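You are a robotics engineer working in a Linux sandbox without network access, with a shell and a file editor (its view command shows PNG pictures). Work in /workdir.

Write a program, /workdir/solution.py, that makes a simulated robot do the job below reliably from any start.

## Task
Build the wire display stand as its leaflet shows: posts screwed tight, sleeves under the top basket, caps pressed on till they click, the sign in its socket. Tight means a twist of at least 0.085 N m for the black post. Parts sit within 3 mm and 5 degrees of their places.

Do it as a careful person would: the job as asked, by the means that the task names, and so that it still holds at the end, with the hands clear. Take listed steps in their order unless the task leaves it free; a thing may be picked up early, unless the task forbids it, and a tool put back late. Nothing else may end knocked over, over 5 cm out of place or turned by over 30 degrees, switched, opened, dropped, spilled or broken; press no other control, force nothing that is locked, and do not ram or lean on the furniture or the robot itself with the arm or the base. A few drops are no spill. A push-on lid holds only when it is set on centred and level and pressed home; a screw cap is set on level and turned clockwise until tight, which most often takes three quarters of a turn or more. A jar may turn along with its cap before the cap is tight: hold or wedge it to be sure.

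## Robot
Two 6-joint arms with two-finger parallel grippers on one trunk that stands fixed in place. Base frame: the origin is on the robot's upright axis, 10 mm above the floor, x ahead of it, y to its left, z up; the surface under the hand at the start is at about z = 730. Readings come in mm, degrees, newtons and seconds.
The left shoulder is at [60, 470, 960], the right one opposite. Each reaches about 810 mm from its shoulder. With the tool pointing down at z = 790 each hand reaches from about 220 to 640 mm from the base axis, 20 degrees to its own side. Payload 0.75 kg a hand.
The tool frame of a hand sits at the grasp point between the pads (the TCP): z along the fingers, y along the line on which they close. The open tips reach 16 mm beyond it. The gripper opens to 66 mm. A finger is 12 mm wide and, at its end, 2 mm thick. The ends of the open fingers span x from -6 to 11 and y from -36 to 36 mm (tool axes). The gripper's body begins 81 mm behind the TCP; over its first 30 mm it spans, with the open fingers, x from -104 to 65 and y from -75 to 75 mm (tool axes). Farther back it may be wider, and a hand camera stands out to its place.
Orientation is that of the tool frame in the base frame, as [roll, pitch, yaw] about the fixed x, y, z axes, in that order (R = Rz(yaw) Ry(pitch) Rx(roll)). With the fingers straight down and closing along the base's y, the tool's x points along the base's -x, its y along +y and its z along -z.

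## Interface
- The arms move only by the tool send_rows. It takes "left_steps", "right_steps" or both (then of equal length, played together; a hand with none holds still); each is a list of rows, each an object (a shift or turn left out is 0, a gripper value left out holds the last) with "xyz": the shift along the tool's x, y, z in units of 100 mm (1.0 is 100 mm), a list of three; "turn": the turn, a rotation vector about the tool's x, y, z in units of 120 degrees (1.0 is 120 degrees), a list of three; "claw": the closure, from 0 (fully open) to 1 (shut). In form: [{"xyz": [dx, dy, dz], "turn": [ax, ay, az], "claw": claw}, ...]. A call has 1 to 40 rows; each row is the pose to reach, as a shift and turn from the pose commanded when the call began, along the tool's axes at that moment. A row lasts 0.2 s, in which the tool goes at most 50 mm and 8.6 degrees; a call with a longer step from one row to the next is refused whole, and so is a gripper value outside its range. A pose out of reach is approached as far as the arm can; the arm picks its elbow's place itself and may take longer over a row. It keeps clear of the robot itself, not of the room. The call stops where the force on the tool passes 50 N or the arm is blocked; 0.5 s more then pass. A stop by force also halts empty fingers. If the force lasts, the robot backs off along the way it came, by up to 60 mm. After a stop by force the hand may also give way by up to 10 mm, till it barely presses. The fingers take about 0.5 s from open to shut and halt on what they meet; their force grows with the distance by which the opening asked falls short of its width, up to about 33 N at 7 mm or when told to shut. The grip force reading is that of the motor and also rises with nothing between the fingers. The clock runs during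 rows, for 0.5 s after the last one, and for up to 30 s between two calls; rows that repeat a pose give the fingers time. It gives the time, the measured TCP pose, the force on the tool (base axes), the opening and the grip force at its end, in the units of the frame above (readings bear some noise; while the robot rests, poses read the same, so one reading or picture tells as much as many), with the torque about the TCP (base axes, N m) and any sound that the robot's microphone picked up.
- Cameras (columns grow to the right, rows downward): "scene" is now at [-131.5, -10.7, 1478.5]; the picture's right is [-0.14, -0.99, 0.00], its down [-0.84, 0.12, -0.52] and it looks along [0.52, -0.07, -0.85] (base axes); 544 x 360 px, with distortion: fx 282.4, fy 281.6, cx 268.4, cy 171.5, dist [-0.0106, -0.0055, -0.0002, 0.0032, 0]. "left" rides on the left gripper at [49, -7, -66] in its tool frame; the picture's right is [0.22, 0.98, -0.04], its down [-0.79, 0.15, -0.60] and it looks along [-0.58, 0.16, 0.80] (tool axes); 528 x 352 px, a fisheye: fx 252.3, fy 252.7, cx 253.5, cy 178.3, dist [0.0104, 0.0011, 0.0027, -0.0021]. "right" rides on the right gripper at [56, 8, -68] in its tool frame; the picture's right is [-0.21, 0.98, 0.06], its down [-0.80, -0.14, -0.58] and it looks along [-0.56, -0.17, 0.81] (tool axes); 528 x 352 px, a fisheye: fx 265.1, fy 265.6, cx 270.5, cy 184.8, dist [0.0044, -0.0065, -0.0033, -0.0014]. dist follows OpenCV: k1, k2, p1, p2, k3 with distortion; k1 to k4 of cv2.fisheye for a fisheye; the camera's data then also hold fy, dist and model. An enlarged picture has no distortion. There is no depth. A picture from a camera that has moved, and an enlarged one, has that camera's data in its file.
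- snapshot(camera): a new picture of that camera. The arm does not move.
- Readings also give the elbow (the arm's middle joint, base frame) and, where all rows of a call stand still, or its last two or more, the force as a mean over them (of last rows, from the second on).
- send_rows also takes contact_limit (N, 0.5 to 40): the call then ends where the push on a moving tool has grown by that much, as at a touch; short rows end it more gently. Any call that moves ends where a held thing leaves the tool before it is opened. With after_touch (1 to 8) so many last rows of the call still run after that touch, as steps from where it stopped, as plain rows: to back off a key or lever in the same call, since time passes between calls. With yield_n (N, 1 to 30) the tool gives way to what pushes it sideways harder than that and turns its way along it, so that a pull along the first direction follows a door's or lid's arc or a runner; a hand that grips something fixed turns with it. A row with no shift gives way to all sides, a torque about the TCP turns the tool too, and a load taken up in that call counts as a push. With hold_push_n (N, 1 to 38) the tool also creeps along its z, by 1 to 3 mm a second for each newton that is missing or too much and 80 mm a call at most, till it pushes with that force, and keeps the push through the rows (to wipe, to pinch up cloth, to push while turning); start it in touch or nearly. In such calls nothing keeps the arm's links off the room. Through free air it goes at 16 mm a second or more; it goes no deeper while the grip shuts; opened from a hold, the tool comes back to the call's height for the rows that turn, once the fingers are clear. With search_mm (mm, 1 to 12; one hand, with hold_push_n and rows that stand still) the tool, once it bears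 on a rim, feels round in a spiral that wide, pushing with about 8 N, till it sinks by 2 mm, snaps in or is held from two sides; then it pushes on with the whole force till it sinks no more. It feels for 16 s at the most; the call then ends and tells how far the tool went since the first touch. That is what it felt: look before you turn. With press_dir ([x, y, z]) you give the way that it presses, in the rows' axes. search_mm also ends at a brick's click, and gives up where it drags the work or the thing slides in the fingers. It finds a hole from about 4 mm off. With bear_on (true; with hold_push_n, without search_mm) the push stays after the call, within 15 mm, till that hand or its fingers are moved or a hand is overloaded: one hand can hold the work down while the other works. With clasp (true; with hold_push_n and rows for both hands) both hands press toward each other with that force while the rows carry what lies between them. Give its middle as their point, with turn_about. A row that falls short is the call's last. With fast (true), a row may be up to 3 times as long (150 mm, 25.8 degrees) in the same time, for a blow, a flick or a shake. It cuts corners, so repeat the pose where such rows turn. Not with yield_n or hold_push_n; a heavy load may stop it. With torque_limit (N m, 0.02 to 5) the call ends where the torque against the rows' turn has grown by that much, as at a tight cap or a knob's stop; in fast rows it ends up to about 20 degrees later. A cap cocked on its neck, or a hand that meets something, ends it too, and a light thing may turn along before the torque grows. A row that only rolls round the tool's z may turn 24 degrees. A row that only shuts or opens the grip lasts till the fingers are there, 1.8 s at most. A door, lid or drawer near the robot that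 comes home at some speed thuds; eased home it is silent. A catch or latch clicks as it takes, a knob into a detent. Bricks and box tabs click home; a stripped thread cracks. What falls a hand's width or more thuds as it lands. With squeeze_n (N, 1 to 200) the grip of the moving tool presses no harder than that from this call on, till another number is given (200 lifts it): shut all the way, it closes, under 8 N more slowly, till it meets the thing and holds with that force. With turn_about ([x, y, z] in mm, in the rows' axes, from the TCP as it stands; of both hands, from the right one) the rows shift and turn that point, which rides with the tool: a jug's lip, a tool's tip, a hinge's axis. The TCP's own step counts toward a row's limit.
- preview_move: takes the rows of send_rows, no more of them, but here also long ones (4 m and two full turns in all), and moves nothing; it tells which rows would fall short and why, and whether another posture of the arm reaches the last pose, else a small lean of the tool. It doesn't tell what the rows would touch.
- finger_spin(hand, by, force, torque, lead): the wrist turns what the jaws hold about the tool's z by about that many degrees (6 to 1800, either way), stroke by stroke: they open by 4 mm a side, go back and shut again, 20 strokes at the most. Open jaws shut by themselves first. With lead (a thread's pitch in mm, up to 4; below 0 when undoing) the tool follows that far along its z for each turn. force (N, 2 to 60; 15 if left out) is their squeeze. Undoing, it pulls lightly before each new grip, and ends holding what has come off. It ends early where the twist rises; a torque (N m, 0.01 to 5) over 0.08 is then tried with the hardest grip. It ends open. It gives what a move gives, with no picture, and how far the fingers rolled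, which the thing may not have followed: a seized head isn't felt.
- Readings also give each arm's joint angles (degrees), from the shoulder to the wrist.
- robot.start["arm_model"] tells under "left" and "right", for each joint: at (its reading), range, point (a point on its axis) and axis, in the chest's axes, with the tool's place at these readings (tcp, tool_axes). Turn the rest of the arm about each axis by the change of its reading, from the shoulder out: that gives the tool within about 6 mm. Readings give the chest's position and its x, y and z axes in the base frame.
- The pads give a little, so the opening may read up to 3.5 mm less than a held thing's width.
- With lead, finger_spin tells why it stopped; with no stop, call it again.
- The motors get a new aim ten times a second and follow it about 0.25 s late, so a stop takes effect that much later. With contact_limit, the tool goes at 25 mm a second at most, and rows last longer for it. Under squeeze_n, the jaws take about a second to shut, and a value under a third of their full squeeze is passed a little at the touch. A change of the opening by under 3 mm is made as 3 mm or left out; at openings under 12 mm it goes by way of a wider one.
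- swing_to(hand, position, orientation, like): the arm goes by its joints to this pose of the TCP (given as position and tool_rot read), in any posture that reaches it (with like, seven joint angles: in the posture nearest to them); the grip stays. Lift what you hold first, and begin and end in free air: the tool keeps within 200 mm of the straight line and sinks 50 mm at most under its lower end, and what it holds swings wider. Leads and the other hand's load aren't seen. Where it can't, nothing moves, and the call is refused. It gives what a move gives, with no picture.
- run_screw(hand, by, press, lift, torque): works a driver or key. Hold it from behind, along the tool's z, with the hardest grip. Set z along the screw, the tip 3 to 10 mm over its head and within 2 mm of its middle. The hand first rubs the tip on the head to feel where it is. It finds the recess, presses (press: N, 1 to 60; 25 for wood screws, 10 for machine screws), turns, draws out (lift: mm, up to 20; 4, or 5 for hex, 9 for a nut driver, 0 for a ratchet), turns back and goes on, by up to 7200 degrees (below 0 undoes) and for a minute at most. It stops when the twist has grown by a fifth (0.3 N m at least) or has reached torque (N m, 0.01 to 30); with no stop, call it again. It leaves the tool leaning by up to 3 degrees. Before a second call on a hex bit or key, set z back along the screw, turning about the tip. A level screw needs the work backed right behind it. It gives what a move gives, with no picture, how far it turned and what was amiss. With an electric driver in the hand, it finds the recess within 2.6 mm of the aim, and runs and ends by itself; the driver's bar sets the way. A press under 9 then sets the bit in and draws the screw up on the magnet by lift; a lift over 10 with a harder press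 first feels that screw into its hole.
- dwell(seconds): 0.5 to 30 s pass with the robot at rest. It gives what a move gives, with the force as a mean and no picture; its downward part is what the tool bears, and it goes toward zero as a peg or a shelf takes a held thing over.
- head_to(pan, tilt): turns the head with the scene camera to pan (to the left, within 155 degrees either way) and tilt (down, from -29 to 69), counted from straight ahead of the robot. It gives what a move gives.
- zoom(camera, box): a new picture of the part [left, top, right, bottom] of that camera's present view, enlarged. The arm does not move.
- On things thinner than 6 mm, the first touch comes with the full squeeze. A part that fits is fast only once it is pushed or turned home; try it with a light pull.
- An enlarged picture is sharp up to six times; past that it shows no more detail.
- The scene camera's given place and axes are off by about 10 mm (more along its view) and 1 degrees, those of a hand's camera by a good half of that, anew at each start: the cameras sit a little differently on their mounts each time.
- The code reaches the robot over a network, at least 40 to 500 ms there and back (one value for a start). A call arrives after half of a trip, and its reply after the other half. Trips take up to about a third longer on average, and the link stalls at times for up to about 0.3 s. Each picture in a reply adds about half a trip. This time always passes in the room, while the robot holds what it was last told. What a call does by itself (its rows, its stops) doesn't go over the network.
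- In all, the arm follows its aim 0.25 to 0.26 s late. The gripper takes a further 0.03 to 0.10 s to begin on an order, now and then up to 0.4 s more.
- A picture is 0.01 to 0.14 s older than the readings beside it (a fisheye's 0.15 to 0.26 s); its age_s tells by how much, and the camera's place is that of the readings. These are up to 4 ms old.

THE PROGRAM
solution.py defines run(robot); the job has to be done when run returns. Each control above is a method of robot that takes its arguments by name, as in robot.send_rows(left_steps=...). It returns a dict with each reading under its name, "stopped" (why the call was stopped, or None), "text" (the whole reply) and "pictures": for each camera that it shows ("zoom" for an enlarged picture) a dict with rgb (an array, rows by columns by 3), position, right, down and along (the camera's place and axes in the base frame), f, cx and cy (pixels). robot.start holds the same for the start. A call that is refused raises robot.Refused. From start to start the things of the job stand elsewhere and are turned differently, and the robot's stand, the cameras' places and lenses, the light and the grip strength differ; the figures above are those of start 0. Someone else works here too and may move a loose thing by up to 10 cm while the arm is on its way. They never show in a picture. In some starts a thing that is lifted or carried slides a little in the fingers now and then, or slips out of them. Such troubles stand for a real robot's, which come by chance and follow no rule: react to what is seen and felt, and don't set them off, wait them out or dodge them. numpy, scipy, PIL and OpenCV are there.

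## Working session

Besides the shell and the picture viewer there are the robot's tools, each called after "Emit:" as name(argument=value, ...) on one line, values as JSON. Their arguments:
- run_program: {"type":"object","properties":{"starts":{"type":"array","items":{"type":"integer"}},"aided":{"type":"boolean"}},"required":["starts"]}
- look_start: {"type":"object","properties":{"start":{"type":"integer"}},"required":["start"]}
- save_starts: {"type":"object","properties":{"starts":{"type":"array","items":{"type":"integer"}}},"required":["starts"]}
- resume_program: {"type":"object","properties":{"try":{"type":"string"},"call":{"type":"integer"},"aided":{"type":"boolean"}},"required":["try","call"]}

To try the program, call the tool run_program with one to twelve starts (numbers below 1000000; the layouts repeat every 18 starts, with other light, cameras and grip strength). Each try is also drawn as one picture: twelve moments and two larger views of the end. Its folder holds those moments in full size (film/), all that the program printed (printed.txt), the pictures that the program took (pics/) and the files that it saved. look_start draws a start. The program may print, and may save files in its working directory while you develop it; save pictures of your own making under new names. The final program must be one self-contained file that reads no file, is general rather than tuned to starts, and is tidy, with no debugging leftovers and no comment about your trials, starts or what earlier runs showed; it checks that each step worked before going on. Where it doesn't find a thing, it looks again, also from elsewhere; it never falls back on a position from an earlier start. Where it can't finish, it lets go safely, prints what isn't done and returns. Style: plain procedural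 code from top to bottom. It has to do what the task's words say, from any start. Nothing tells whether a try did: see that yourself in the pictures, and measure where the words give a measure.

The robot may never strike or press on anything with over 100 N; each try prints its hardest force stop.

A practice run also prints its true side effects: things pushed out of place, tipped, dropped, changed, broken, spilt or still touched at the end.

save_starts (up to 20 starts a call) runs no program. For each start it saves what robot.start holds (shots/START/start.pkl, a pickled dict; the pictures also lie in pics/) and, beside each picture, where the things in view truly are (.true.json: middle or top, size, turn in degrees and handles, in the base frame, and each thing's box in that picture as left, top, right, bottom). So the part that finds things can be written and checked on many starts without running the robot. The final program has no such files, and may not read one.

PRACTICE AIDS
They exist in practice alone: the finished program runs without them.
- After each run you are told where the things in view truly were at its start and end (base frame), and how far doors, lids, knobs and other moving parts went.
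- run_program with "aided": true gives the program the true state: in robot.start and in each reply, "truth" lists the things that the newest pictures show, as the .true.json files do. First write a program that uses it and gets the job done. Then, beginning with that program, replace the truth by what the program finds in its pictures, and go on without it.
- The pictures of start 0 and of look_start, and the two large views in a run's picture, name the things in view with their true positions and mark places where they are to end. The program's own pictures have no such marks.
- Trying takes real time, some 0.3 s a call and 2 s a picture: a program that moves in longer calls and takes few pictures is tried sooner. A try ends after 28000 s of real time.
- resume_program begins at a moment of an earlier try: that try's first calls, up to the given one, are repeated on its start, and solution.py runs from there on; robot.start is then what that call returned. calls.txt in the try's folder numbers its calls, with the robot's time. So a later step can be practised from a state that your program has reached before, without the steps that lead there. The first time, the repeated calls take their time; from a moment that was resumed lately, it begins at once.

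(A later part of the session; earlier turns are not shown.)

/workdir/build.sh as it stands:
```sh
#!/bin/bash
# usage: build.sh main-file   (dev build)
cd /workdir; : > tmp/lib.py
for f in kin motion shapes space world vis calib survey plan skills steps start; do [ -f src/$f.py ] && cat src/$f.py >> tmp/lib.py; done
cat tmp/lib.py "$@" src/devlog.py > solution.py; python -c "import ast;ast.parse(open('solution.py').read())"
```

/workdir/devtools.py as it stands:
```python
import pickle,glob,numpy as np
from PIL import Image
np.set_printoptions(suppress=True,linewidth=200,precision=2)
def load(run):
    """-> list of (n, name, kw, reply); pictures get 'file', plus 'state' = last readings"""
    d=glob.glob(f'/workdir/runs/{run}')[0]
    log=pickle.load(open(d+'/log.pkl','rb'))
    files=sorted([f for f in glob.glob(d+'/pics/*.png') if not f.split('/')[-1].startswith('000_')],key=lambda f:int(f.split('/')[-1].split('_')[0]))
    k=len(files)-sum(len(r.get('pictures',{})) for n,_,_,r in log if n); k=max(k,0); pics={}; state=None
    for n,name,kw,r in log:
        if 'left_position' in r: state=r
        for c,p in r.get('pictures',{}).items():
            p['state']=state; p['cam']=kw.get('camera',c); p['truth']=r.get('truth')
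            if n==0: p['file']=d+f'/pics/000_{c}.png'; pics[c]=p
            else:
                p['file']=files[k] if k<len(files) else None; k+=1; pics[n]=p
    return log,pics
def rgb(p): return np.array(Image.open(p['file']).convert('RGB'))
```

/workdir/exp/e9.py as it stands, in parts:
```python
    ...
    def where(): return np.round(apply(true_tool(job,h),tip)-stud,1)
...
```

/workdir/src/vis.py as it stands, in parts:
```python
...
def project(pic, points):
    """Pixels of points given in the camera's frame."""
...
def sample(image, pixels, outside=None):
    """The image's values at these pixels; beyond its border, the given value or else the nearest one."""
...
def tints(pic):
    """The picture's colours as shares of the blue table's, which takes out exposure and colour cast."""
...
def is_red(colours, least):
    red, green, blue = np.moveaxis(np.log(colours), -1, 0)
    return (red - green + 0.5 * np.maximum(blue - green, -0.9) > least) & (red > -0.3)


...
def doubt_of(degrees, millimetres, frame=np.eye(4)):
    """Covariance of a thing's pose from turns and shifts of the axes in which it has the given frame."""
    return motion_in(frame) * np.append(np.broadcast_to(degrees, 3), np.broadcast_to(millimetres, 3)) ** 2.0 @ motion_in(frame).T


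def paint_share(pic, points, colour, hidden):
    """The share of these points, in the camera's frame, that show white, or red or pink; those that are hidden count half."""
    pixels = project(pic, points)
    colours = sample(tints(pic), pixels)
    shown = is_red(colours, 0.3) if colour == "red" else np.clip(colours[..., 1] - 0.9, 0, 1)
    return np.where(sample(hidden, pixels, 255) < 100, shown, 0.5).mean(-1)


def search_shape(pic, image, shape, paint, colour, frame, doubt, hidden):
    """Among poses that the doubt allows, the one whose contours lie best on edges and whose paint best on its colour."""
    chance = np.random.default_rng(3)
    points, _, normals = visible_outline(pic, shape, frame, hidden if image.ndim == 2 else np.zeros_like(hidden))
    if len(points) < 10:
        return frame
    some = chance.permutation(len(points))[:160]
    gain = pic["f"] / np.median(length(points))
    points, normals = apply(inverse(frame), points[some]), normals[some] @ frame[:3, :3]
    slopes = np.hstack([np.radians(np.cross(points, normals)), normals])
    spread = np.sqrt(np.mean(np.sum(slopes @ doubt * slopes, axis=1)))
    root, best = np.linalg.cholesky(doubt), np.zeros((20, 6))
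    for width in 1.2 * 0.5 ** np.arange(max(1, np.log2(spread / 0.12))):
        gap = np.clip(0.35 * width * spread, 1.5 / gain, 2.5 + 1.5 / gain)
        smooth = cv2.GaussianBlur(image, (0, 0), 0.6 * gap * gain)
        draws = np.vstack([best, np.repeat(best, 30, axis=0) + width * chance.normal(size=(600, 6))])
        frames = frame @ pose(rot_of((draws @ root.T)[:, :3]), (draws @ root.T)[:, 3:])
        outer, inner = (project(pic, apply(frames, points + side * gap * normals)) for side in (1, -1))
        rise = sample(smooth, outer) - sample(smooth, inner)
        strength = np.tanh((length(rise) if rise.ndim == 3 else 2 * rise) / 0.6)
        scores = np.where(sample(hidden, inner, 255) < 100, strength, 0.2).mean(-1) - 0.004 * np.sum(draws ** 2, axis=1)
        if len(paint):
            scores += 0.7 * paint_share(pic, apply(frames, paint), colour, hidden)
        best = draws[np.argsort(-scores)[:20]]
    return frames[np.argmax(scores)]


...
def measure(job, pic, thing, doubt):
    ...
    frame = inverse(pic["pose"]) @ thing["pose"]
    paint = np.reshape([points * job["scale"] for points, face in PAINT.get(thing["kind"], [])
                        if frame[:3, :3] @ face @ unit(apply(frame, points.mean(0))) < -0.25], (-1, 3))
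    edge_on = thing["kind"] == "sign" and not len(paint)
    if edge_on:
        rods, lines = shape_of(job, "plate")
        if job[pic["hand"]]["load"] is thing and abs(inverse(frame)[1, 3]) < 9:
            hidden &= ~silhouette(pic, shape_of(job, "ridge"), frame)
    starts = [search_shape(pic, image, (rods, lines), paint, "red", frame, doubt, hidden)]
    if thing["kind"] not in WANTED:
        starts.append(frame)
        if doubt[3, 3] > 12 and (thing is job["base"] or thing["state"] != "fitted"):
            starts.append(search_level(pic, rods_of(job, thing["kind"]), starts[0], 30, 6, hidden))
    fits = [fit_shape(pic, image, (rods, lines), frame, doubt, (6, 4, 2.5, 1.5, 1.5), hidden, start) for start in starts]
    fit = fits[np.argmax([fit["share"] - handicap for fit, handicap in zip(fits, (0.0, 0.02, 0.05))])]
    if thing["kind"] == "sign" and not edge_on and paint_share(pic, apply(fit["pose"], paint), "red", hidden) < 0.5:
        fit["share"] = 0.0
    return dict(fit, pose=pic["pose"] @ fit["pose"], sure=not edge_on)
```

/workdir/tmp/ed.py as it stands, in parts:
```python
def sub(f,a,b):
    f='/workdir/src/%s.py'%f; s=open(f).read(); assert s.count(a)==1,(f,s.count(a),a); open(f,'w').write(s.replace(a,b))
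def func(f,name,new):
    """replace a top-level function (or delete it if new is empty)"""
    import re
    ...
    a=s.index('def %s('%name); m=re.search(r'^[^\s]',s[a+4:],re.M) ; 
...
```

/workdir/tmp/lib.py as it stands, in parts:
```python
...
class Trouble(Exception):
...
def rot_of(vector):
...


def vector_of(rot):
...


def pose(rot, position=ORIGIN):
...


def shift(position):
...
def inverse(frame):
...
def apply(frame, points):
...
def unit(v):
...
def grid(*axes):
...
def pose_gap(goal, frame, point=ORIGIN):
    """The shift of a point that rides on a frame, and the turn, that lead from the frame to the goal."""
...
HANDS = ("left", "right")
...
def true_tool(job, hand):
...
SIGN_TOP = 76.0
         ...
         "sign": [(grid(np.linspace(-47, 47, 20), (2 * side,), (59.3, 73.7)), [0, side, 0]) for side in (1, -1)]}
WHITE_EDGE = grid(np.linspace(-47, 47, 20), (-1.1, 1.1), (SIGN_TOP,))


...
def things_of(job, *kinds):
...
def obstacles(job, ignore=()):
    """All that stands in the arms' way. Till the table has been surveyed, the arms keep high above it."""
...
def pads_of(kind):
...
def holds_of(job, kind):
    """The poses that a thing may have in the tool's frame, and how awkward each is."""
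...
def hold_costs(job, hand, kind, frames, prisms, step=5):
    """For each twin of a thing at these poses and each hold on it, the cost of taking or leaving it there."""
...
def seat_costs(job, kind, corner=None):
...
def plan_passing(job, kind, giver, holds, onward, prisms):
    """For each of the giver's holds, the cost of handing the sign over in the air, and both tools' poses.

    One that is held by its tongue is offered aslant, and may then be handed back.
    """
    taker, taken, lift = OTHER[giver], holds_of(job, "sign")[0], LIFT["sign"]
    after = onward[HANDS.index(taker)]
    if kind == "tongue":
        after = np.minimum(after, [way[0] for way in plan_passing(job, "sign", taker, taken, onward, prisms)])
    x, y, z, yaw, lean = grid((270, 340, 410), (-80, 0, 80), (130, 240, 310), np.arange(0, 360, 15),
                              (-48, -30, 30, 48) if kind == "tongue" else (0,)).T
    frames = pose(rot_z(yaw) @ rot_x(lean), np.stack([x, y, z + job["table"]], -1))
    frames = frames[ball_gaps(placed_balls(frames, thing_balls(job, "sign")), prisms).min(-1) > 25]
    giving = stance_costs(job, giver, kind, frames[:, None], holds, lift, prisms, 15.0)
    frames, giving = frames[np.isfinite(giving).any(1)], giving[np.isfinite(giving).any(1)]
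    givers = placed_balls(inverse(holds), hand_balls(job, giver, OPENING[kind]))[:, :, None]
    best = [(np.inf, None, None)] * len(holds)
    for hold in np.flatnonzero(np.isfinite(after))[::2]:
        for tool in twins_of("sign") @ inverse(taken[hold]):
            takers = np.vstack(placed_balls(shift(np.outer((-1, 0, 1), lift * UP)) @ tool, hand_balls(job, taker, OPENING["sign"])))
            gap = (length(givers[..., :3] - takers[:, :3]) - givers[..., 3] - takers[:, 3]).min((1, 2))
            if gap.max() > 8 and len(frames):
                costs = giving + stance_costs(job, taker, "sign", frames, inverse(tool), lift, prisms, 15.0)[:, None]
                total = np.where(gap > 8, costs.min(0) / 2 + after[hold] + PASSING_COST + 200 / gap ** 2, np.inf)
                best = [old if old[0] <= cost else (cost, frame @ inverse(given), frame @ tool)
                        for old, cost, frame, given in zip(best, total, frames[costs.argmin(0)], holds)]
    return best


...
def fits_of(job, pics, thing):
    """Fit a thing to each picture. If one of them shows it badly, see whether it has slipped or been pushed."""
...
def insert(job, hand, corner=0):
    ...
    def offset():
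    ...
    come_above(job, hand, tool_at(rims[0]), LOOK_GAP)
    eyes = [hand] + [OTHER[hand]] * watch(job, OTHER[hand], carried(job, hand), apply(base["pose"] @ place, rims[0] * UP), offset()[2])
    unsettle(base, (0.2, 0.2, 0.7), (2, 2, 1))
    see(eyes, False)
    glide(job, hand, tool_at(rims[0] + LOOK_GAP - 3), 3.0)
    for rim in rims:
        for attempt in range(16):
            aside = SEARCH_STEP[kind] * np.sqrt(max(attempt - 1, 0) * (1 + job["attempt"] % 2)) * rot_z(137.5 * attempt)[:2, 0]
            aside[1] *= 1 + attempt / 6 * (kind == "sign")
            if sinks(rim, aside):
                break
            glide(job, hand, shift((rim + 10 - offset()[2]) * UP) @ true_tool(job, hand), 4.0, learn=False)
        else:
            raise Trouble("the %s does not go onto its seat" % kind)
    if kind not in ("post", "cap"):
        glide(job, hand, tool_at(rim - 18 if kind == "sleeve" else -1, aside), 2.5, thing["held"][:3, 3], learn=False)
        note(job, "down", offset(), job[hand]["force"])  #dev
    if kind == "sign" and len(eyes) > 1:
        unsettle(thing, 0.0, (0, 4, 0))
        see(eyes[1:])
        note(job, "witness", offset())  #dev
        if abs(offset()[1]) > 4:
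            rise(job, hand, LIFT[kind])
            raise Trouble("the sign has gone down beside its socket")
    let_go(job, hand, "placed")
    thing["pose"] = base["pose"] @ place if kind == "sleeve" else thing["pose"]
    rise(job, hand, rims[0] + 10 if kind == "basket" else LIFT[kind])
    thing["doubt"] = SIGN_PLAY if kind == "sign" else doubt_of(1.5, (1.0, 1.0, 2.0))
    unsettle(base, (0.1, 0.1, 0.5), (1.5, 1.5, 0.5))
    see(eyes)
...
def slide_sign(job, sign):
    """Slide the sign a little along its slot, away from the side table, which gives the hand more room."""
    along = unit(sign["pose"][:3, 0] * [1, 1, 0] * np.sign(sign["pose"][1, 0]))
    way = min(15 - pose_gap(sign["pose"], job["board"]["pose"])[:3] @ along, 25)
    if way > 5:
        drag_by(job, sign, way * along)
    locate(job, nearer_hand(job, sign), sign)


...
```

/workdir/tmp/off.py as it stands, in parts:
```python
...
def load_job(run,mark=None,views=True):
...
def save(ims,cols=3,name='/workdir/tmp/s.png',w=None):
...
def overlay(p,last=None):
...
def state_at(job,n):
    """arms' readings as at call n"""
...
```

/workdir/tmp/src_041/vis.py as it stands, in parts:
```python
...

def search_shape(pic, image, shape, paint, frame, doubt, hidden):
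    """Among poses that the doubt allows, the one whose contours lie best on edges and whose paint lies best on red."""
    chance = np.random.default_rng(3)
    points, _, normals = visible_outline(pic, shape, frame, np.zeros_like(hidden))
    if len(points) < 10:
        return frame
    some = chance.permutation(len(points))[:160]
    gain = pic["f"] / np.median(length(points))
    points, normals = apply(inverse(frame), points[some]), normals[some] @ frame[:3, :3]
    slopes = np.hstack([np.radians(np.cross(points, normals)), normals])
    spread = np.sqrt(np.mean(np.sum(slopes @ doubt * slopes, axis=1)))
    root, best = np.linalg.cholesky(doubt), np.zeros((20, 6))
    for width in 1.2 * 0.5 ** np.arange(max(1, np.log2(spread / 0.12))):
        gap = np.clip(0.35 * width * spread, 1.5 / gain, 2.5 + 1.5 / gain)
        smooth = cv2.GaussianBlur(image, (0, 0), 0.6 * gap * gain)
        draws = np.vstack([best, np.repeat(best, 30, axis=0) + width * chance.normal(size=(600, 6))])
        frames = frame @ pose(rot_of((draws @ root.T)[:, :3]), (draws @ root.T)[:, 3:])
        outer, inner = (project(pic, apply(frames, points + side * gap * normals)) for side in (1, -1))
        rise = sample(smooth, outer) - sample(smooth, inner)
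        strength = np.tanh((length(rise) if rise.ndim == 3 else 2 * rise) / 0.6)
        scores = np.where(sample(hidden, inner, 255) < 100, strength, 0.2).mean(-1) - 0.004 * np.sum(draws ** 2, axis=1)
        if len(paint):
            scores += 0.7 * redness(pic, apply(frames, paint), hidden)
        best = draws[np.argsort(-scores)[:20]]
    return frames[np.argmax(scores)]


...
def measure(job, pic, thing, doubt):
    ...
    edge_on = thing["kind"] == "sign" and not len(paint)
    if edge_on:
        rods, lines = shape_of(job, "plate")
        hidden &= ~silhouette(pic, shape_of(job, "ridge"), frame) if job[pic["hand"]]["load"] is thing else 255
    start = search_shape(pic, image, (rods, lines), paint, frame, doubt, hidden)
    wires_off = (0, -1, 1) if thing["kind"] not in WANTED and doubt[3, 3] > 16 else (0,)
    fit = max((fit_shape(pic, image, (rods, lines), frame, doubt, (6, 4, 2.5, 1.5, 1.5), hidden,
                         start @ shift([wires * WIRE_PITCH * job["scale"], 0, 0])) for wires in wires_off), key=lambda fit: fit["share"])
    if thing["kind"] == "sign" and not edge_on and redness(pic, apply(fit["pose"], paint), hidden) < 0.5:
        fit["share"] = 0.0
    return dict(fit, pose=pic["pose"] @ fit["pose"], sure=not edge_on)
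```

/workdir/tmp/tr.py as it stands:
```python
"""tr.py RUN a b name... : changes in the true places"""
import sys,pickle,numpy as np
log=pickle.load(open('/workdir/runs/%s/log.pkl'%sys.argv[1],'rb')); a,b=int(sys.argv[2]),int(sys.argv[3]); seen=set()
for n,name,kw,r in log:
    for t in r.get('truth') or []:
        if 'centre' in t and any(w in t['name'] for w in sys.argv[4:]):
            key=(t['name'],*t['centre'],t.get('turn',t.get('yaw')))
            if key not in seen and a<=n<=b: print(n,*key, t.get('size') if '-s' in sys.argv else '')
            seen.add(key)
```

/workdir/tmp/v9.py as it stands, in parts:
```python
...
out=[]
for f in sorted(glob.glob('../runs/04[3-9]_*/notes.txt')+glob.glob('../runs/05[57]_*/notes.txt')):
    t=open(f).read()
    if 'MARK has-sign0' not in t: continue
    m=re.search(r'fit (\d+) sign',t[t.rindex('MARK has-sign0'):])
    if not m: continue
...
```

View /workdir/tmp/s.png

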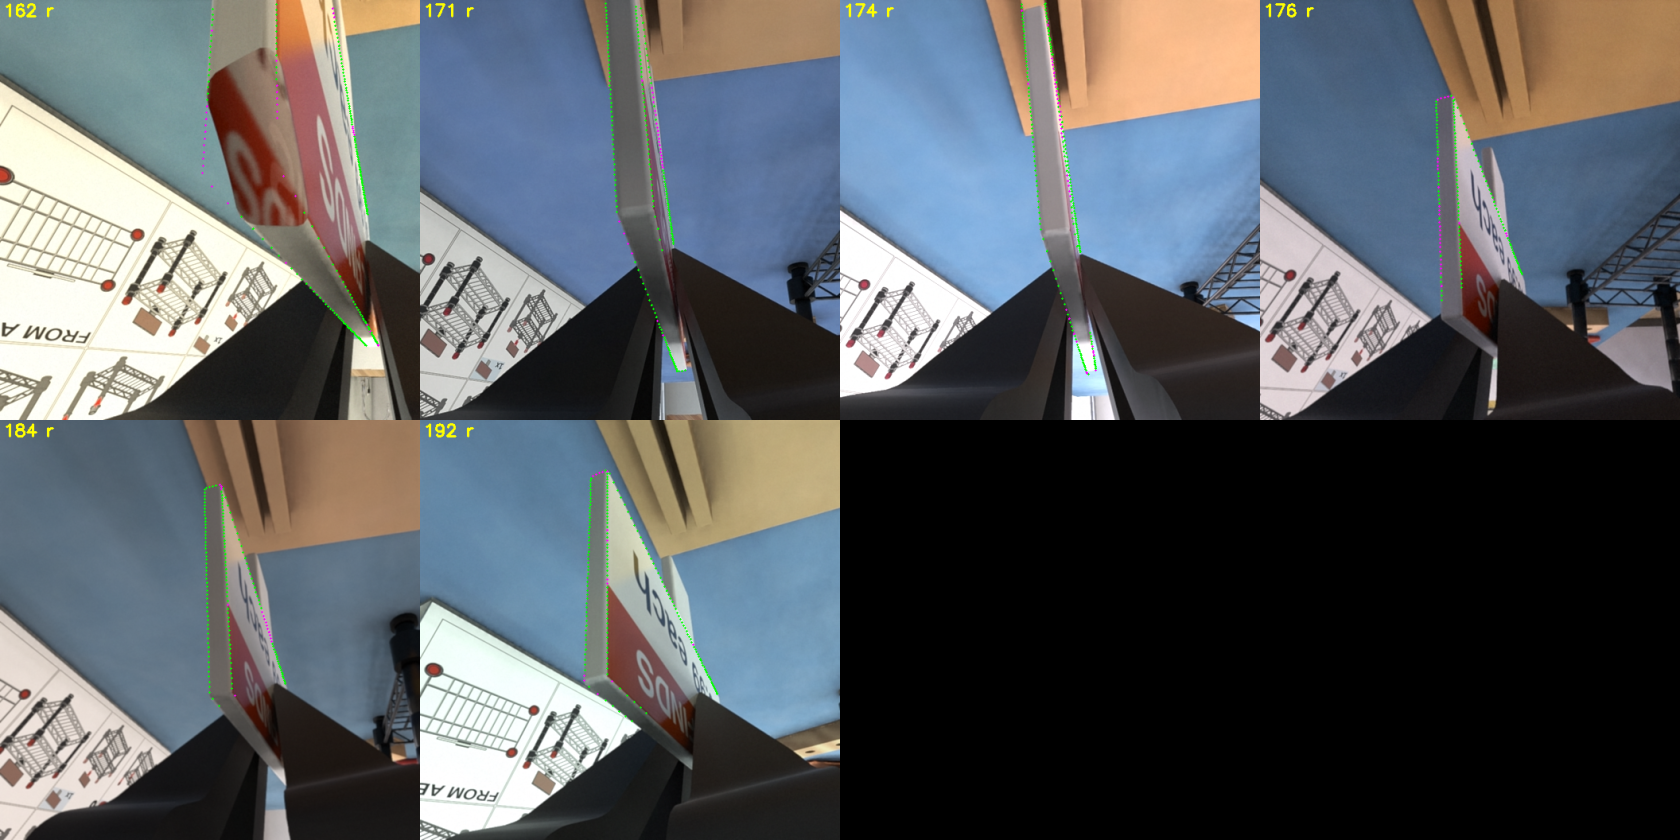

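```bash
cd /workdir/tmp; cat > e5.py <<'EOF'
from ed import *
sub('vis','''paint, "red", frame, doubt, hidden)]''','''paint, frame, doubt, hidden)]''')
sub('vis','''apply(fit["pose"], paint), "red", hidden)''','''apply(fit["pose"], paint), hidden)''')
sub('vis','''apply(frames, paint), colour, hidden)''','''apply(frames, paint), hidden)''')
sub('vis','''def search_shape(pic, image, shape, paint, colour, frame, doubt, hidden):
    """Among poses that the doubt allows, the one whose contours lie best on edges and whose paint best on its colour."""''','''def search_shape(pic, image, shape, paint, frame, doubt, hidden):
    """Among poses that the doubt allows, the one whose contours lie best on edges and whose paint best on red."""''')
func('vis','paint_share','''def paint_share(pic, points, hidden):
    """The share of these points, in the camera's frame, that show red or pink; those that are hidden count half."""
    pixels = project(pic, points)
    return np.where(sample(hidden, pixels, 255) < 100, is_red(sample(tints(pic), pixels), 0.3), 0.5).mean(-1)
''')
sub('shapes','''WHITE_EDGE = grid(np.linspace(-47, 47, 20), (-1.1, 1.1), (SIGN_TOP,))
''','')
EOF
python e5.py; cd ..; grep -n 'paint_share\|search_shape(' src/*.py; ./build.sh >/dev/null; cd tmp; cat > v11.py <<'EOF'
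from off import *
import re
rng=np.random.default_rng(0); R=[]; ims=[]
for f in sorted(glob.glob('../runs/04[5-9]_*/notes.txt')+glob.glob('../runs/05[57]_*/notes.txt')):
    t=open(f).read()
    if 'MARK has-sign0' not in t: continue
    t=t[:t.rindex('MARK has-sign0')]; t=t[t.rindex('fetch sign'):]
    ks=[int(k) for k in re.findall(r'fit (\d+) sign',t)]; g=re.search(r'(\d+) grip (\w+) sign',t)
    if not g: continue
    run=f.split('/')[2]; job=load_job(run,'has-sign0',False); job['verbose']=0; hand=g.group(2)
    state_at(job,int(g.group(1))-1); sign=things_of(job,'sign')[0]; job[hand]['load']=None
    ref=true_tool(job,hand)@sign['held']; spot=apply(inverse(sign['held']),pads_of('sign'))
    for k in ks:
        pic=job['pic'](k); pic.pop('tints',None); pic['dbg']=[]; E=[]
        for j in range(2):
            sign.update(state='loose',pose=ref@pose(rot_of(rng.normal(size=3)*0.8),rng.normal(size=3)*[1.5,2,1]),doubt=doubt_of((2.5,2.5,1.5),(3,3,1.5)))
            fit=fits_of(job,[pic],sign)[0]; e=apply(inverse(ref)@fit['pose'],spot)-spot; R.append([fit['share'],*e,*vector_of((inverse(ref)@fit['pose'])[:3,:3])])
            if abs(e[1])>2 or abs(e[0])>3.5 or abs(e[2])>2.5 or fit['share']<0.6:
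                print(run,k,'cam y %.0f'%apply(inverse(ref),pic['pose'][:3,3])[1],np.array(R[-1])); ims.append(overlay(pic,1))
R=np.array(R); print(len(R),np.median(R,0)); print(R.std(0)); save(ims[:12],4,w=400)
EOF
python v11.py | tail -30
```

```text
src/vis.py:278:def paint_share(pic, points, hidden):
src/vis.py:284:def search_shape(pic, image, shape, paint, frame, doubt, hidden):
src/vis.py:306:            scores += 0.7 * paint_share(pic, apply(frames, paint), hidden)
src/vis.py:365:    starts = [search_shape(pic, image, (rods, lines), paint, frame, doubt, hidden)]
src/vis.py:372:    if thing["kind"] == "sign" and not edge_on and paint_share(pic, apply(fit["pose"], paint), hidden) < 0.5:
045_start118 1235 cam y -19 [ 1.   -0.58  2.1  -0.49  6.16 -0.01 -0.27]
045_start126 1549 cam y -11 [ 0.99  4.31 -0.44  0.75 -0.51 -0.22 -0.04]
045_start126 1552 cam y -9 [ 0.83 -6.77 -0.2   0.47 -0.48 -0.87 -0.22]
046_start143 1278 cam y -17 [ 0.93  3.76 -1.05  1.73 -0.59  0.58  0.32]
046_start143 1278 cam y -17 [ 0.93  3.74 -1.06  1.78 -0.58  0.5   0.3 ]
048_start161 1359 cam y -18 [ 0.95  4.44 -0.02  1.88  0.04  1.42  0.28]
048_start161 1359 cam y -18 [ 0.95  4.4  -0.07  2.09  0.05  1.08  0.2 ]
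049_start174 1464 cam y -4 [ 0.92  4.57  0.01  2.18 -0.93  1.29  0.76]
049_start176 1543 cam y -17 [ 0.93  5.11 -0.12 -0.55 -0.57  2.13  1.19]
049_start176 1543 cam y -17 [ 0.94  4.99 -0.08 -0.66 -0.59  2.14  1.19]
049_start176 1546 cam y -22 [ 0.91  4.85 -0.26 -1.11 -0.52  2.26  1.26]
049_start176 1546 cam y -22 [ 0.9   5.15 -0.45 -0.7  -0.37  2.56  1.39]
055_start180 1703 cam y -24 [ 0.9  -3.97  0.11  1.06  0.37  0.51 -0.22]
055_start188 1586 cam y -23 [ 0.89  3.75  0.84  0.52 -0.39  1.49  0.09]
055_start190 1320 cam y -9 [0.99 3.53 1.19 1.27 5.36 1.65 0.16]
055_start194 1478 cam y -13 [  0.57 -10.4   -0.39   0.93  -0.52  -3.71  -1.25]
057_start191 1404 cam y -14 [ 0.93  3.85  0.19  1.98 -0.47  0.91  0.51]
057_start191 1404 cam y -14 [ 0.94  4.55  0.2   2.   -0.44  1.66  0.64]
057_start192 1448 cam y -18 [0.88 4.06 0.54 1.23 0.08 2.57 0.72]
057_start192 1451 cam y -20 [0.93 4.37 0.74 0.27 0.11 2.71 0.74]
057_start192 1451 cam y -20 [0.92 4.41 0.71 0.35 0.13 2.72 0.75]
288 [ 0.93  0.25  0.01  0.4  -0.16  0.01 -0.04]
[0.05 1.57 0.6  0.66 1.1  0.68 0.31]
```

```bash
cd /workdir/tmp; cat > e6.py <<'EOF'
from ed import *
sub('skills','if abs(offset()[1]) > 4:','if abs(offset()[1] - 0.4) > 2.8:')
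sub('skills','attempt / 6 * (kind == "sign")','attempt / 10 * (kind == "sign")')
EOF
python e6.py; cd ..; ./build.sh >/dev/null; cd tmp; cat > v7.py <<'EOF'
from off import *
job=load_job(sys.argv[1],'cap2',False)
sign=things_of(job,'sign')[0]
onward=seat_costs(job,'sign')
prisms=obstacles(job,[sign])
ways=grid((0, -19, 19, -38, 38), (0,), (0,), np.arange(-56, 57, 4))
holds=holds_of(job,'sign')[0]
along = unit(sign["pose"][:3, 0] * [1, 1, 0] * np.sign(sign["pose"][1, 0]))
print(sign['pose'][:3,3],pose_gap(sign["pose"], job["board"]["pose"])[:3] @ along)
for d in (0,8,15,20):
    fr=shift(d*along)@sign['pose']
    f=hold_costs(job,'right','sign',fr,prisms)
    some=np.isfinite(f.min(0))
    pp=plan_passing(job,'sign','right',holds[some],onward,prisms)
    print(d,' '.join('%d/%d:%.1f%s%s'%(ways[h][0],ways[h][3],f[:,h].min(),'+%.1f'%onward[1,h] if onward[1,h]<99 else '','p%.0f'%w[0] if w[0]<99 else '') for h,w in zip(np.flatnonzero(some),pp)))
for s in (0,1):
    print(HANDS[s],[(x,[int(t) for t in ways[(ways[:,0]==x)&np.isfinite(onward[s])][:,3] if t>=0][:1],[int(t) for t in ways[(ways[:,0]==x)&np.isfinite(onward[s])][:,3] if t<0][-1:]) for x in (-38,-19,0,19,38)])
EOF
python v7.py 057_start199; python v7.py 055_start181
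```

```text
[ 555.27 -178.69  737.37] 0.28680630860145095
0 0/-4:0.9 0/0:0.2 0/4:0.1 0/8:0.2 0/12:0.3 0/16:0.4 0/20:0.7 0/24:1.2 0/28:3.6 -19/-8:1.1 -19/-4:0.7 -19/0:0.7 -19/4:0.7 -19/8:0.8 -19/12:1.1 -19/16:2.9 19/0:2.1 19/4:0.9 19/8:0.7 19/12:0.8 19/16:0.9 19/20:1.1 19/24:1.3 19/28:1.6 19/32:2.1 19/36:3.5 -38/-16:4.0 -38/-12:2.7 -38/-8:2.5 -38/-4:2.6 -38/0:2.7 -38/4:3.0 -38/8:5.0 38/8:2.8 38/12:2.5 38/16:2.6 38/20:2.8 38/24:3.0 38/28:3.2 38/32:3.6 38/36:4.1 38/40:5.2
8 0/0:0.4 0/4:0.1 0/8:0.2 0/12:0.2 0/16:0.4 0/20:0.5 0/24:0.8 0/28:1.3 0/32:2.5 -19/-8:2.0 -19/-4:0.9 -19/0:0.7 -19/4:0.7 -19/8:0.8 -19/12:0.9 -19/16:1.2 -19/20:2.4 19/4:1.3 19/8:0.8 19/12:0.8 19/16:0.9 19/20:1.1 19/24:1.3 19/28:1.5 19/32:1.9 19/36:2.6 -38/-12:3.2 -38/-8:2.5 -38/-4:2.5 -38/0:2.5 -38/4:2.6 -38/8:2.9 38/8:3.5 38/12:2.6 38/16:2.6 38/20:2.8 38/24:3.0 38/28:3.2 38/32:3.6 38/36:4.1 38/40:4.9
15 0/0:1.0 0/4:0.2 0/8:0.2 0/12:0.2 0/16:0.3 0/20:0.5 0/24:0.7 0/28:1.1 0/32:1.6 0/36:5.0+1.4p13 -19/-4:1.2 -19/0:0.7 -19/4:0.7 -19/8:0.8 -19/12:0.9 -19/16:1.0 -19/20:1.4 -19/24:2.4 19/4:2.3 19/8:0.9 19/12:0.8 19/16:0.9 19/20:1.1 19/24:1.3 19/28:1.5 19/32:1.9 19/36:2.5 19/40:4.2+2.5 -38/-16:4.6 -38/-12:3.6 -38/-8:2.7 -38/-4:2.4 -38/0:2.4 -38/4:2.5 -38/8:2.6 -38/12:3.1 38/8:5.7 38/12:2.9 38/16:2.6 38/20:2.8 38/24:2.9 38/28:3.2 38/32:3.5 38/36:4.0 38/40:4.7 38/44:6.8+5.0
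20 0/0:1.9 0/4:0.3 0/8:0.2 0/12:0.2 0/16:0.3 0/20:0.5 0/24:0.7 0/28:1.0 0/32:1.5 0/36:2.6+1.4p13 -19/-8:2.6 -19/-4:1.7 -19/0:0.8 -19/4:0.7 -19/8:0.8 -19/12:0.8 -19/16:1.0 -19/20:1.2 -19/24:1.7 -19/28:3.1+2.5p14 19/4:2.9 19/8:1.1 19/12:0.8 19/16:0.9 19/20:1.0 19/24:1.2 19/28:1.5 19/32:1.9 19/36:2.4 19/40:3.4+2.5 -38/-20:5.3 -38/-16:3.6 -38/-12:3.6 -38/-8:3.0 -38/-4:2.5 -38/0:2.4 -38/4:2.5 -38/8:2.6 -38/12:2.8 -38/16:3.9 38/8:4.7 38/12:3.2 38/16:2.7 38/20:2.7 38/24:2.9 38/28:3.2 38/32:3.5 38/36:4.0 38/40:4.7 38/44:5.9+5.0
left [(-38, [28], [-44]), (-19, [32], [-40]), (0, [36], [-36]), (19, [40], [-32]), (38, [44], [-28])]
right [(-38, [24], [-44]), (-19, [28], [-36]), (0, [36], [-32]), (19, [40], [-28]), (38, [44], [-24])]
[ 554.36 -179.27  737.05] 0.507158737521126
0 0/-4:0.7 0/0:0.2 0/4:0.1 0/8:0.2 0/12:0.3 0/16:0.4 0/20:0.7 0/24:1.4 -19/-12:3.3 -19/-8:1.0 -19/-4:0.7 -19/0:0.7 -19/4:0.8 -19/8:0.9 -19/12:1.2 -19/16:4.0 19/0:1.9p14 19/4:0.8 19/8:0.7 19/12:0.8 19/16:0.9 19/20:1.1 19/24:1.3 19/28:1.6 19/32:2.1 19/36:3.9 -38/-16:3.8 -38/-12:2.7 -38/-8:2.5 -38/-4:2.6 -38/0:2.8 -38/4:3.8 38/4:4.6p11 38/8:2.7p12 38/12:2.5 38/16:2.6 38/20:2.8 38/24:3.0 38/28:3.2 38/32:3.6 38/36:4.2 38/40:5.4
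8 0/-4:2.2 0/0:0.4 0/4:0.1 0/8:0.2 0/12:0.2 0/16:0.4 0/20:0.6 0/24:0.9 0/28:1.4 0/32:2.9p12 -19/-8:1.8 -19/-4:0.8 -19/0:0.7 -19/4:0.7 -19/8:0.8 -19/12:0.9 -19/16:1.3 -19/20:3.0 19/4:1.2 19/8:0.8 19/12:0.8 19/16:0.9 19/20:1.1 19/24:1.3 19/28:1.6 19/32:2.0 19/36:2.7 -38/-12:3.0 -38/-8:2.5 -38/-4:2.5 -38/0:2.5 -38/4:2.7 -38/8:3.1 38/8:3.3p12 38/12:2.6 38/16:2.6 38/20:2.8 38/24:3.0 38/28:3.2 38/32:3.6 38/36:4.1 38/40:4.9
15 0/0:0.8 0/4:0.2 0/8:0.2 0/12:0.2 0/16:0.3 0/20:0.5 0/24:0.8 0/28:1.1 0/32:1.7p12 -19/-4:1.1 -19/0:0.7 -19/4:0.7 -19/8:0.8 -19/12:0.9 -19/16:1.1 -19/20:1.4 -19/24:2.9p13 19/4:2.0 19/8:0.9 19/12:0.8 19/16:0.9 19/20:1.1 19/24:1.3 19/28:1.5 19/32:1.9 19/36:2.5 19/40:4.6+2.6 -38/-16:5.2 -38/-12:3.6 -38/-8:2.6 -38/-4:2.4 -38/0:2.5 -38/4:2.5 -38/8:2.7 -38/12:3.3 38/8:4.9p12 38/12:2.8 38/16:2.6 38/20:2.8 38/24:2.9 38/28:3.2 38/32:3.6 38/36:4.0 38/40:4.8 38/44:7.2+5.1
20 0/0:1.6 0/4:0.3 0/8:0.2 0/12:0.2 0/16:0.3 0/20:0.5 0/24:0.7 0/28:1.0 0/32:1.5p12 0/36:2.9+1.4p11 -19/-8:2.9 -19/-4:1.5 -19/0:0.8 -19/4:0.7 -19/8:0.8 -19/12:0.8 -19/16:1.0 -19/20:1.2 -19/24:1.8p13 -19/28:3.8+2.7p12 19/4:3.1 19/8:1.1 19/12:0.8 19/16:0.9 19/20:1.0 19/24:1.2 19/28:1.5 19/32:1.9 19/36:2.4 19/40:3.5+2.6 -38/-20:6.3 -38/-16:3.7 -38/-12:3.6 -38/-8:2.9 -38/-4:2.4 -38/0:2.4 -38/4:2.5 -38/8:2.6 -38/12:2.8 -38/16:4.4 38/8:4.8p12 38/12:3.1 38/16:2.6 38/20:2.7 38/24:2.9 38/28:3.2 38/32:3.5 38/36:4.0 38/40:4.7 38/44:6.1+5.1
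left [(-38, [24], [-40]), (-19, [28], [-36]), (0, [32], [-32]), (19, [36], [-28]), (38, [40], [-24])]
right [(-38, [24], [-44]), (-19, [28], [-36]), (0, [36], [-32]), (19, [40], [-28]), (38, [44], [-24])]
```

```bash
cd /workdir/tmp; cat > e7.py <<'EOF'
from ed import *
sub('plan','np.flatnonzero(np.isfinite(after))[::2]:','np.flatnonzero(np.isfinite(after))[::1 + (kind == "tongue")]:')
sub('steps','way = min(15 - pose_gap','way = min((26 if job["attempt"] else 20) - pose_gap')
EOF
python e7.py; cd ..; ./build.sh >/dev/null; cd tmp; python v7.py 057_start199 | grep -o '^[0-9]* \|[-0-9/]*:[0-9.+]*p[0-9]*' | tr '\n' ' '; echo; grep -v '  fit\| found' ../runs/057_start186/notes.txt | grep -B12 -A12 'arm was stopped' | cut -c1-180; python tr.py 057_start186 380 560 'post cap' | tail -22
```

```text
0  38/8:2.8p14 8  0/32:2.5p16 38/8:3.5p14 15  0/32:1.6p16 0/36:5.0+1.4p13 38/8:5.7p14 20  0/32:1.5p16 0/36:2.6+1.4p13 -19/28:3.1+2.5p14 38/8:4.7p14 
180 MARK park
180 MARK uncover
180 move cap [341.48  34.57 733.  ]
187 TROUBLE slide_base > move_parts > relay > take > take_hold > close_in <run_path>.Trouble: the cap is not where it was
193 shelf base 0.67 [ 0.4   0.15  1.5  -0.15 -0.14 -0.09]
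198 shelf basket 0.65 [ 0.22 -0.09 -0.97 -0.02 -0.28  0.03]
206 identify cap [ 0.02 -0.02  0.    0.    0.    0.    0.    0.    0.    0.    0.    0.    0.    0.  ] [343.2   34.44 732.69] 0.00
260 fixture moved (array([ 96.67, 107.34]), 70) [-1.95  4.08  0.    0.    0.   -5.68]
272 identify cap [0.95 0.64 0.35 0.27 0.29 0.27 0.38 0.21 0.29 0.21 0.32 0.26 0.25 0.35] [394.93 -10.97 731.38] 0.23
272 move cap [395.37 -10.44 731.18]
289 close in cap [-0.31 -0.11  1.75]
290 grip left cap 19.50 [-0.27 -0.   -1.74]
296 TROUBLE slide_base > move_parts > relay > put > come_above > travel > swing <run_path>.Trouble: the left arm was stopped on its way: stopped (left hand): the held thing left th
305 shelf base 0.69 [ 0.85 -0.52 -0.41  0.08  0.03 -0.03]
310 shelf basket 0.63 [ 1.13 -0.86 -2.14  0.12 -0.2   0.12]
365 fixture moved (array([ 96.67, 107.34]), 70) [ -2.34 -17.05   0.     0.     0.    11.69]
372 identify cap [0.76 0.9  0.28 0.45 0.34 0.38 0.32 0.28 0.28 0.29 0.31 0.28 0.38 0.37] [573.58 425.69 748.69] 176.34
372 walk right 10.00 4 [-52.18 -15.4    0.     0.    -0.   -22.75] 24.04
384 close in base [-0.47  0.92 -0.29]
385 grip right base 14.60 [-0.43  0.    0.51]
390 dragged right 14.60 [-1.47  4.15  0.  ] [ 2.79 -1.57  0.  ]
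399 shelf base 0.70 [ 2.01 -0.51 -0.4   0.51 -0.6  -0.21]
404 shelf basket 0.67 [ 0.14  0.07  0.88 -0.05  0.05 -1.19]
405 slid [ 0.02 -1.14  0.39 -0.06  0.    0.78] 136.70 [-0.19 -0.16 -0.96  0.01 -0.03  1.15]
405 walk left 7.69 4 [-49.97   8.66   0.    -0.    -0.    23.43] 5.91
```

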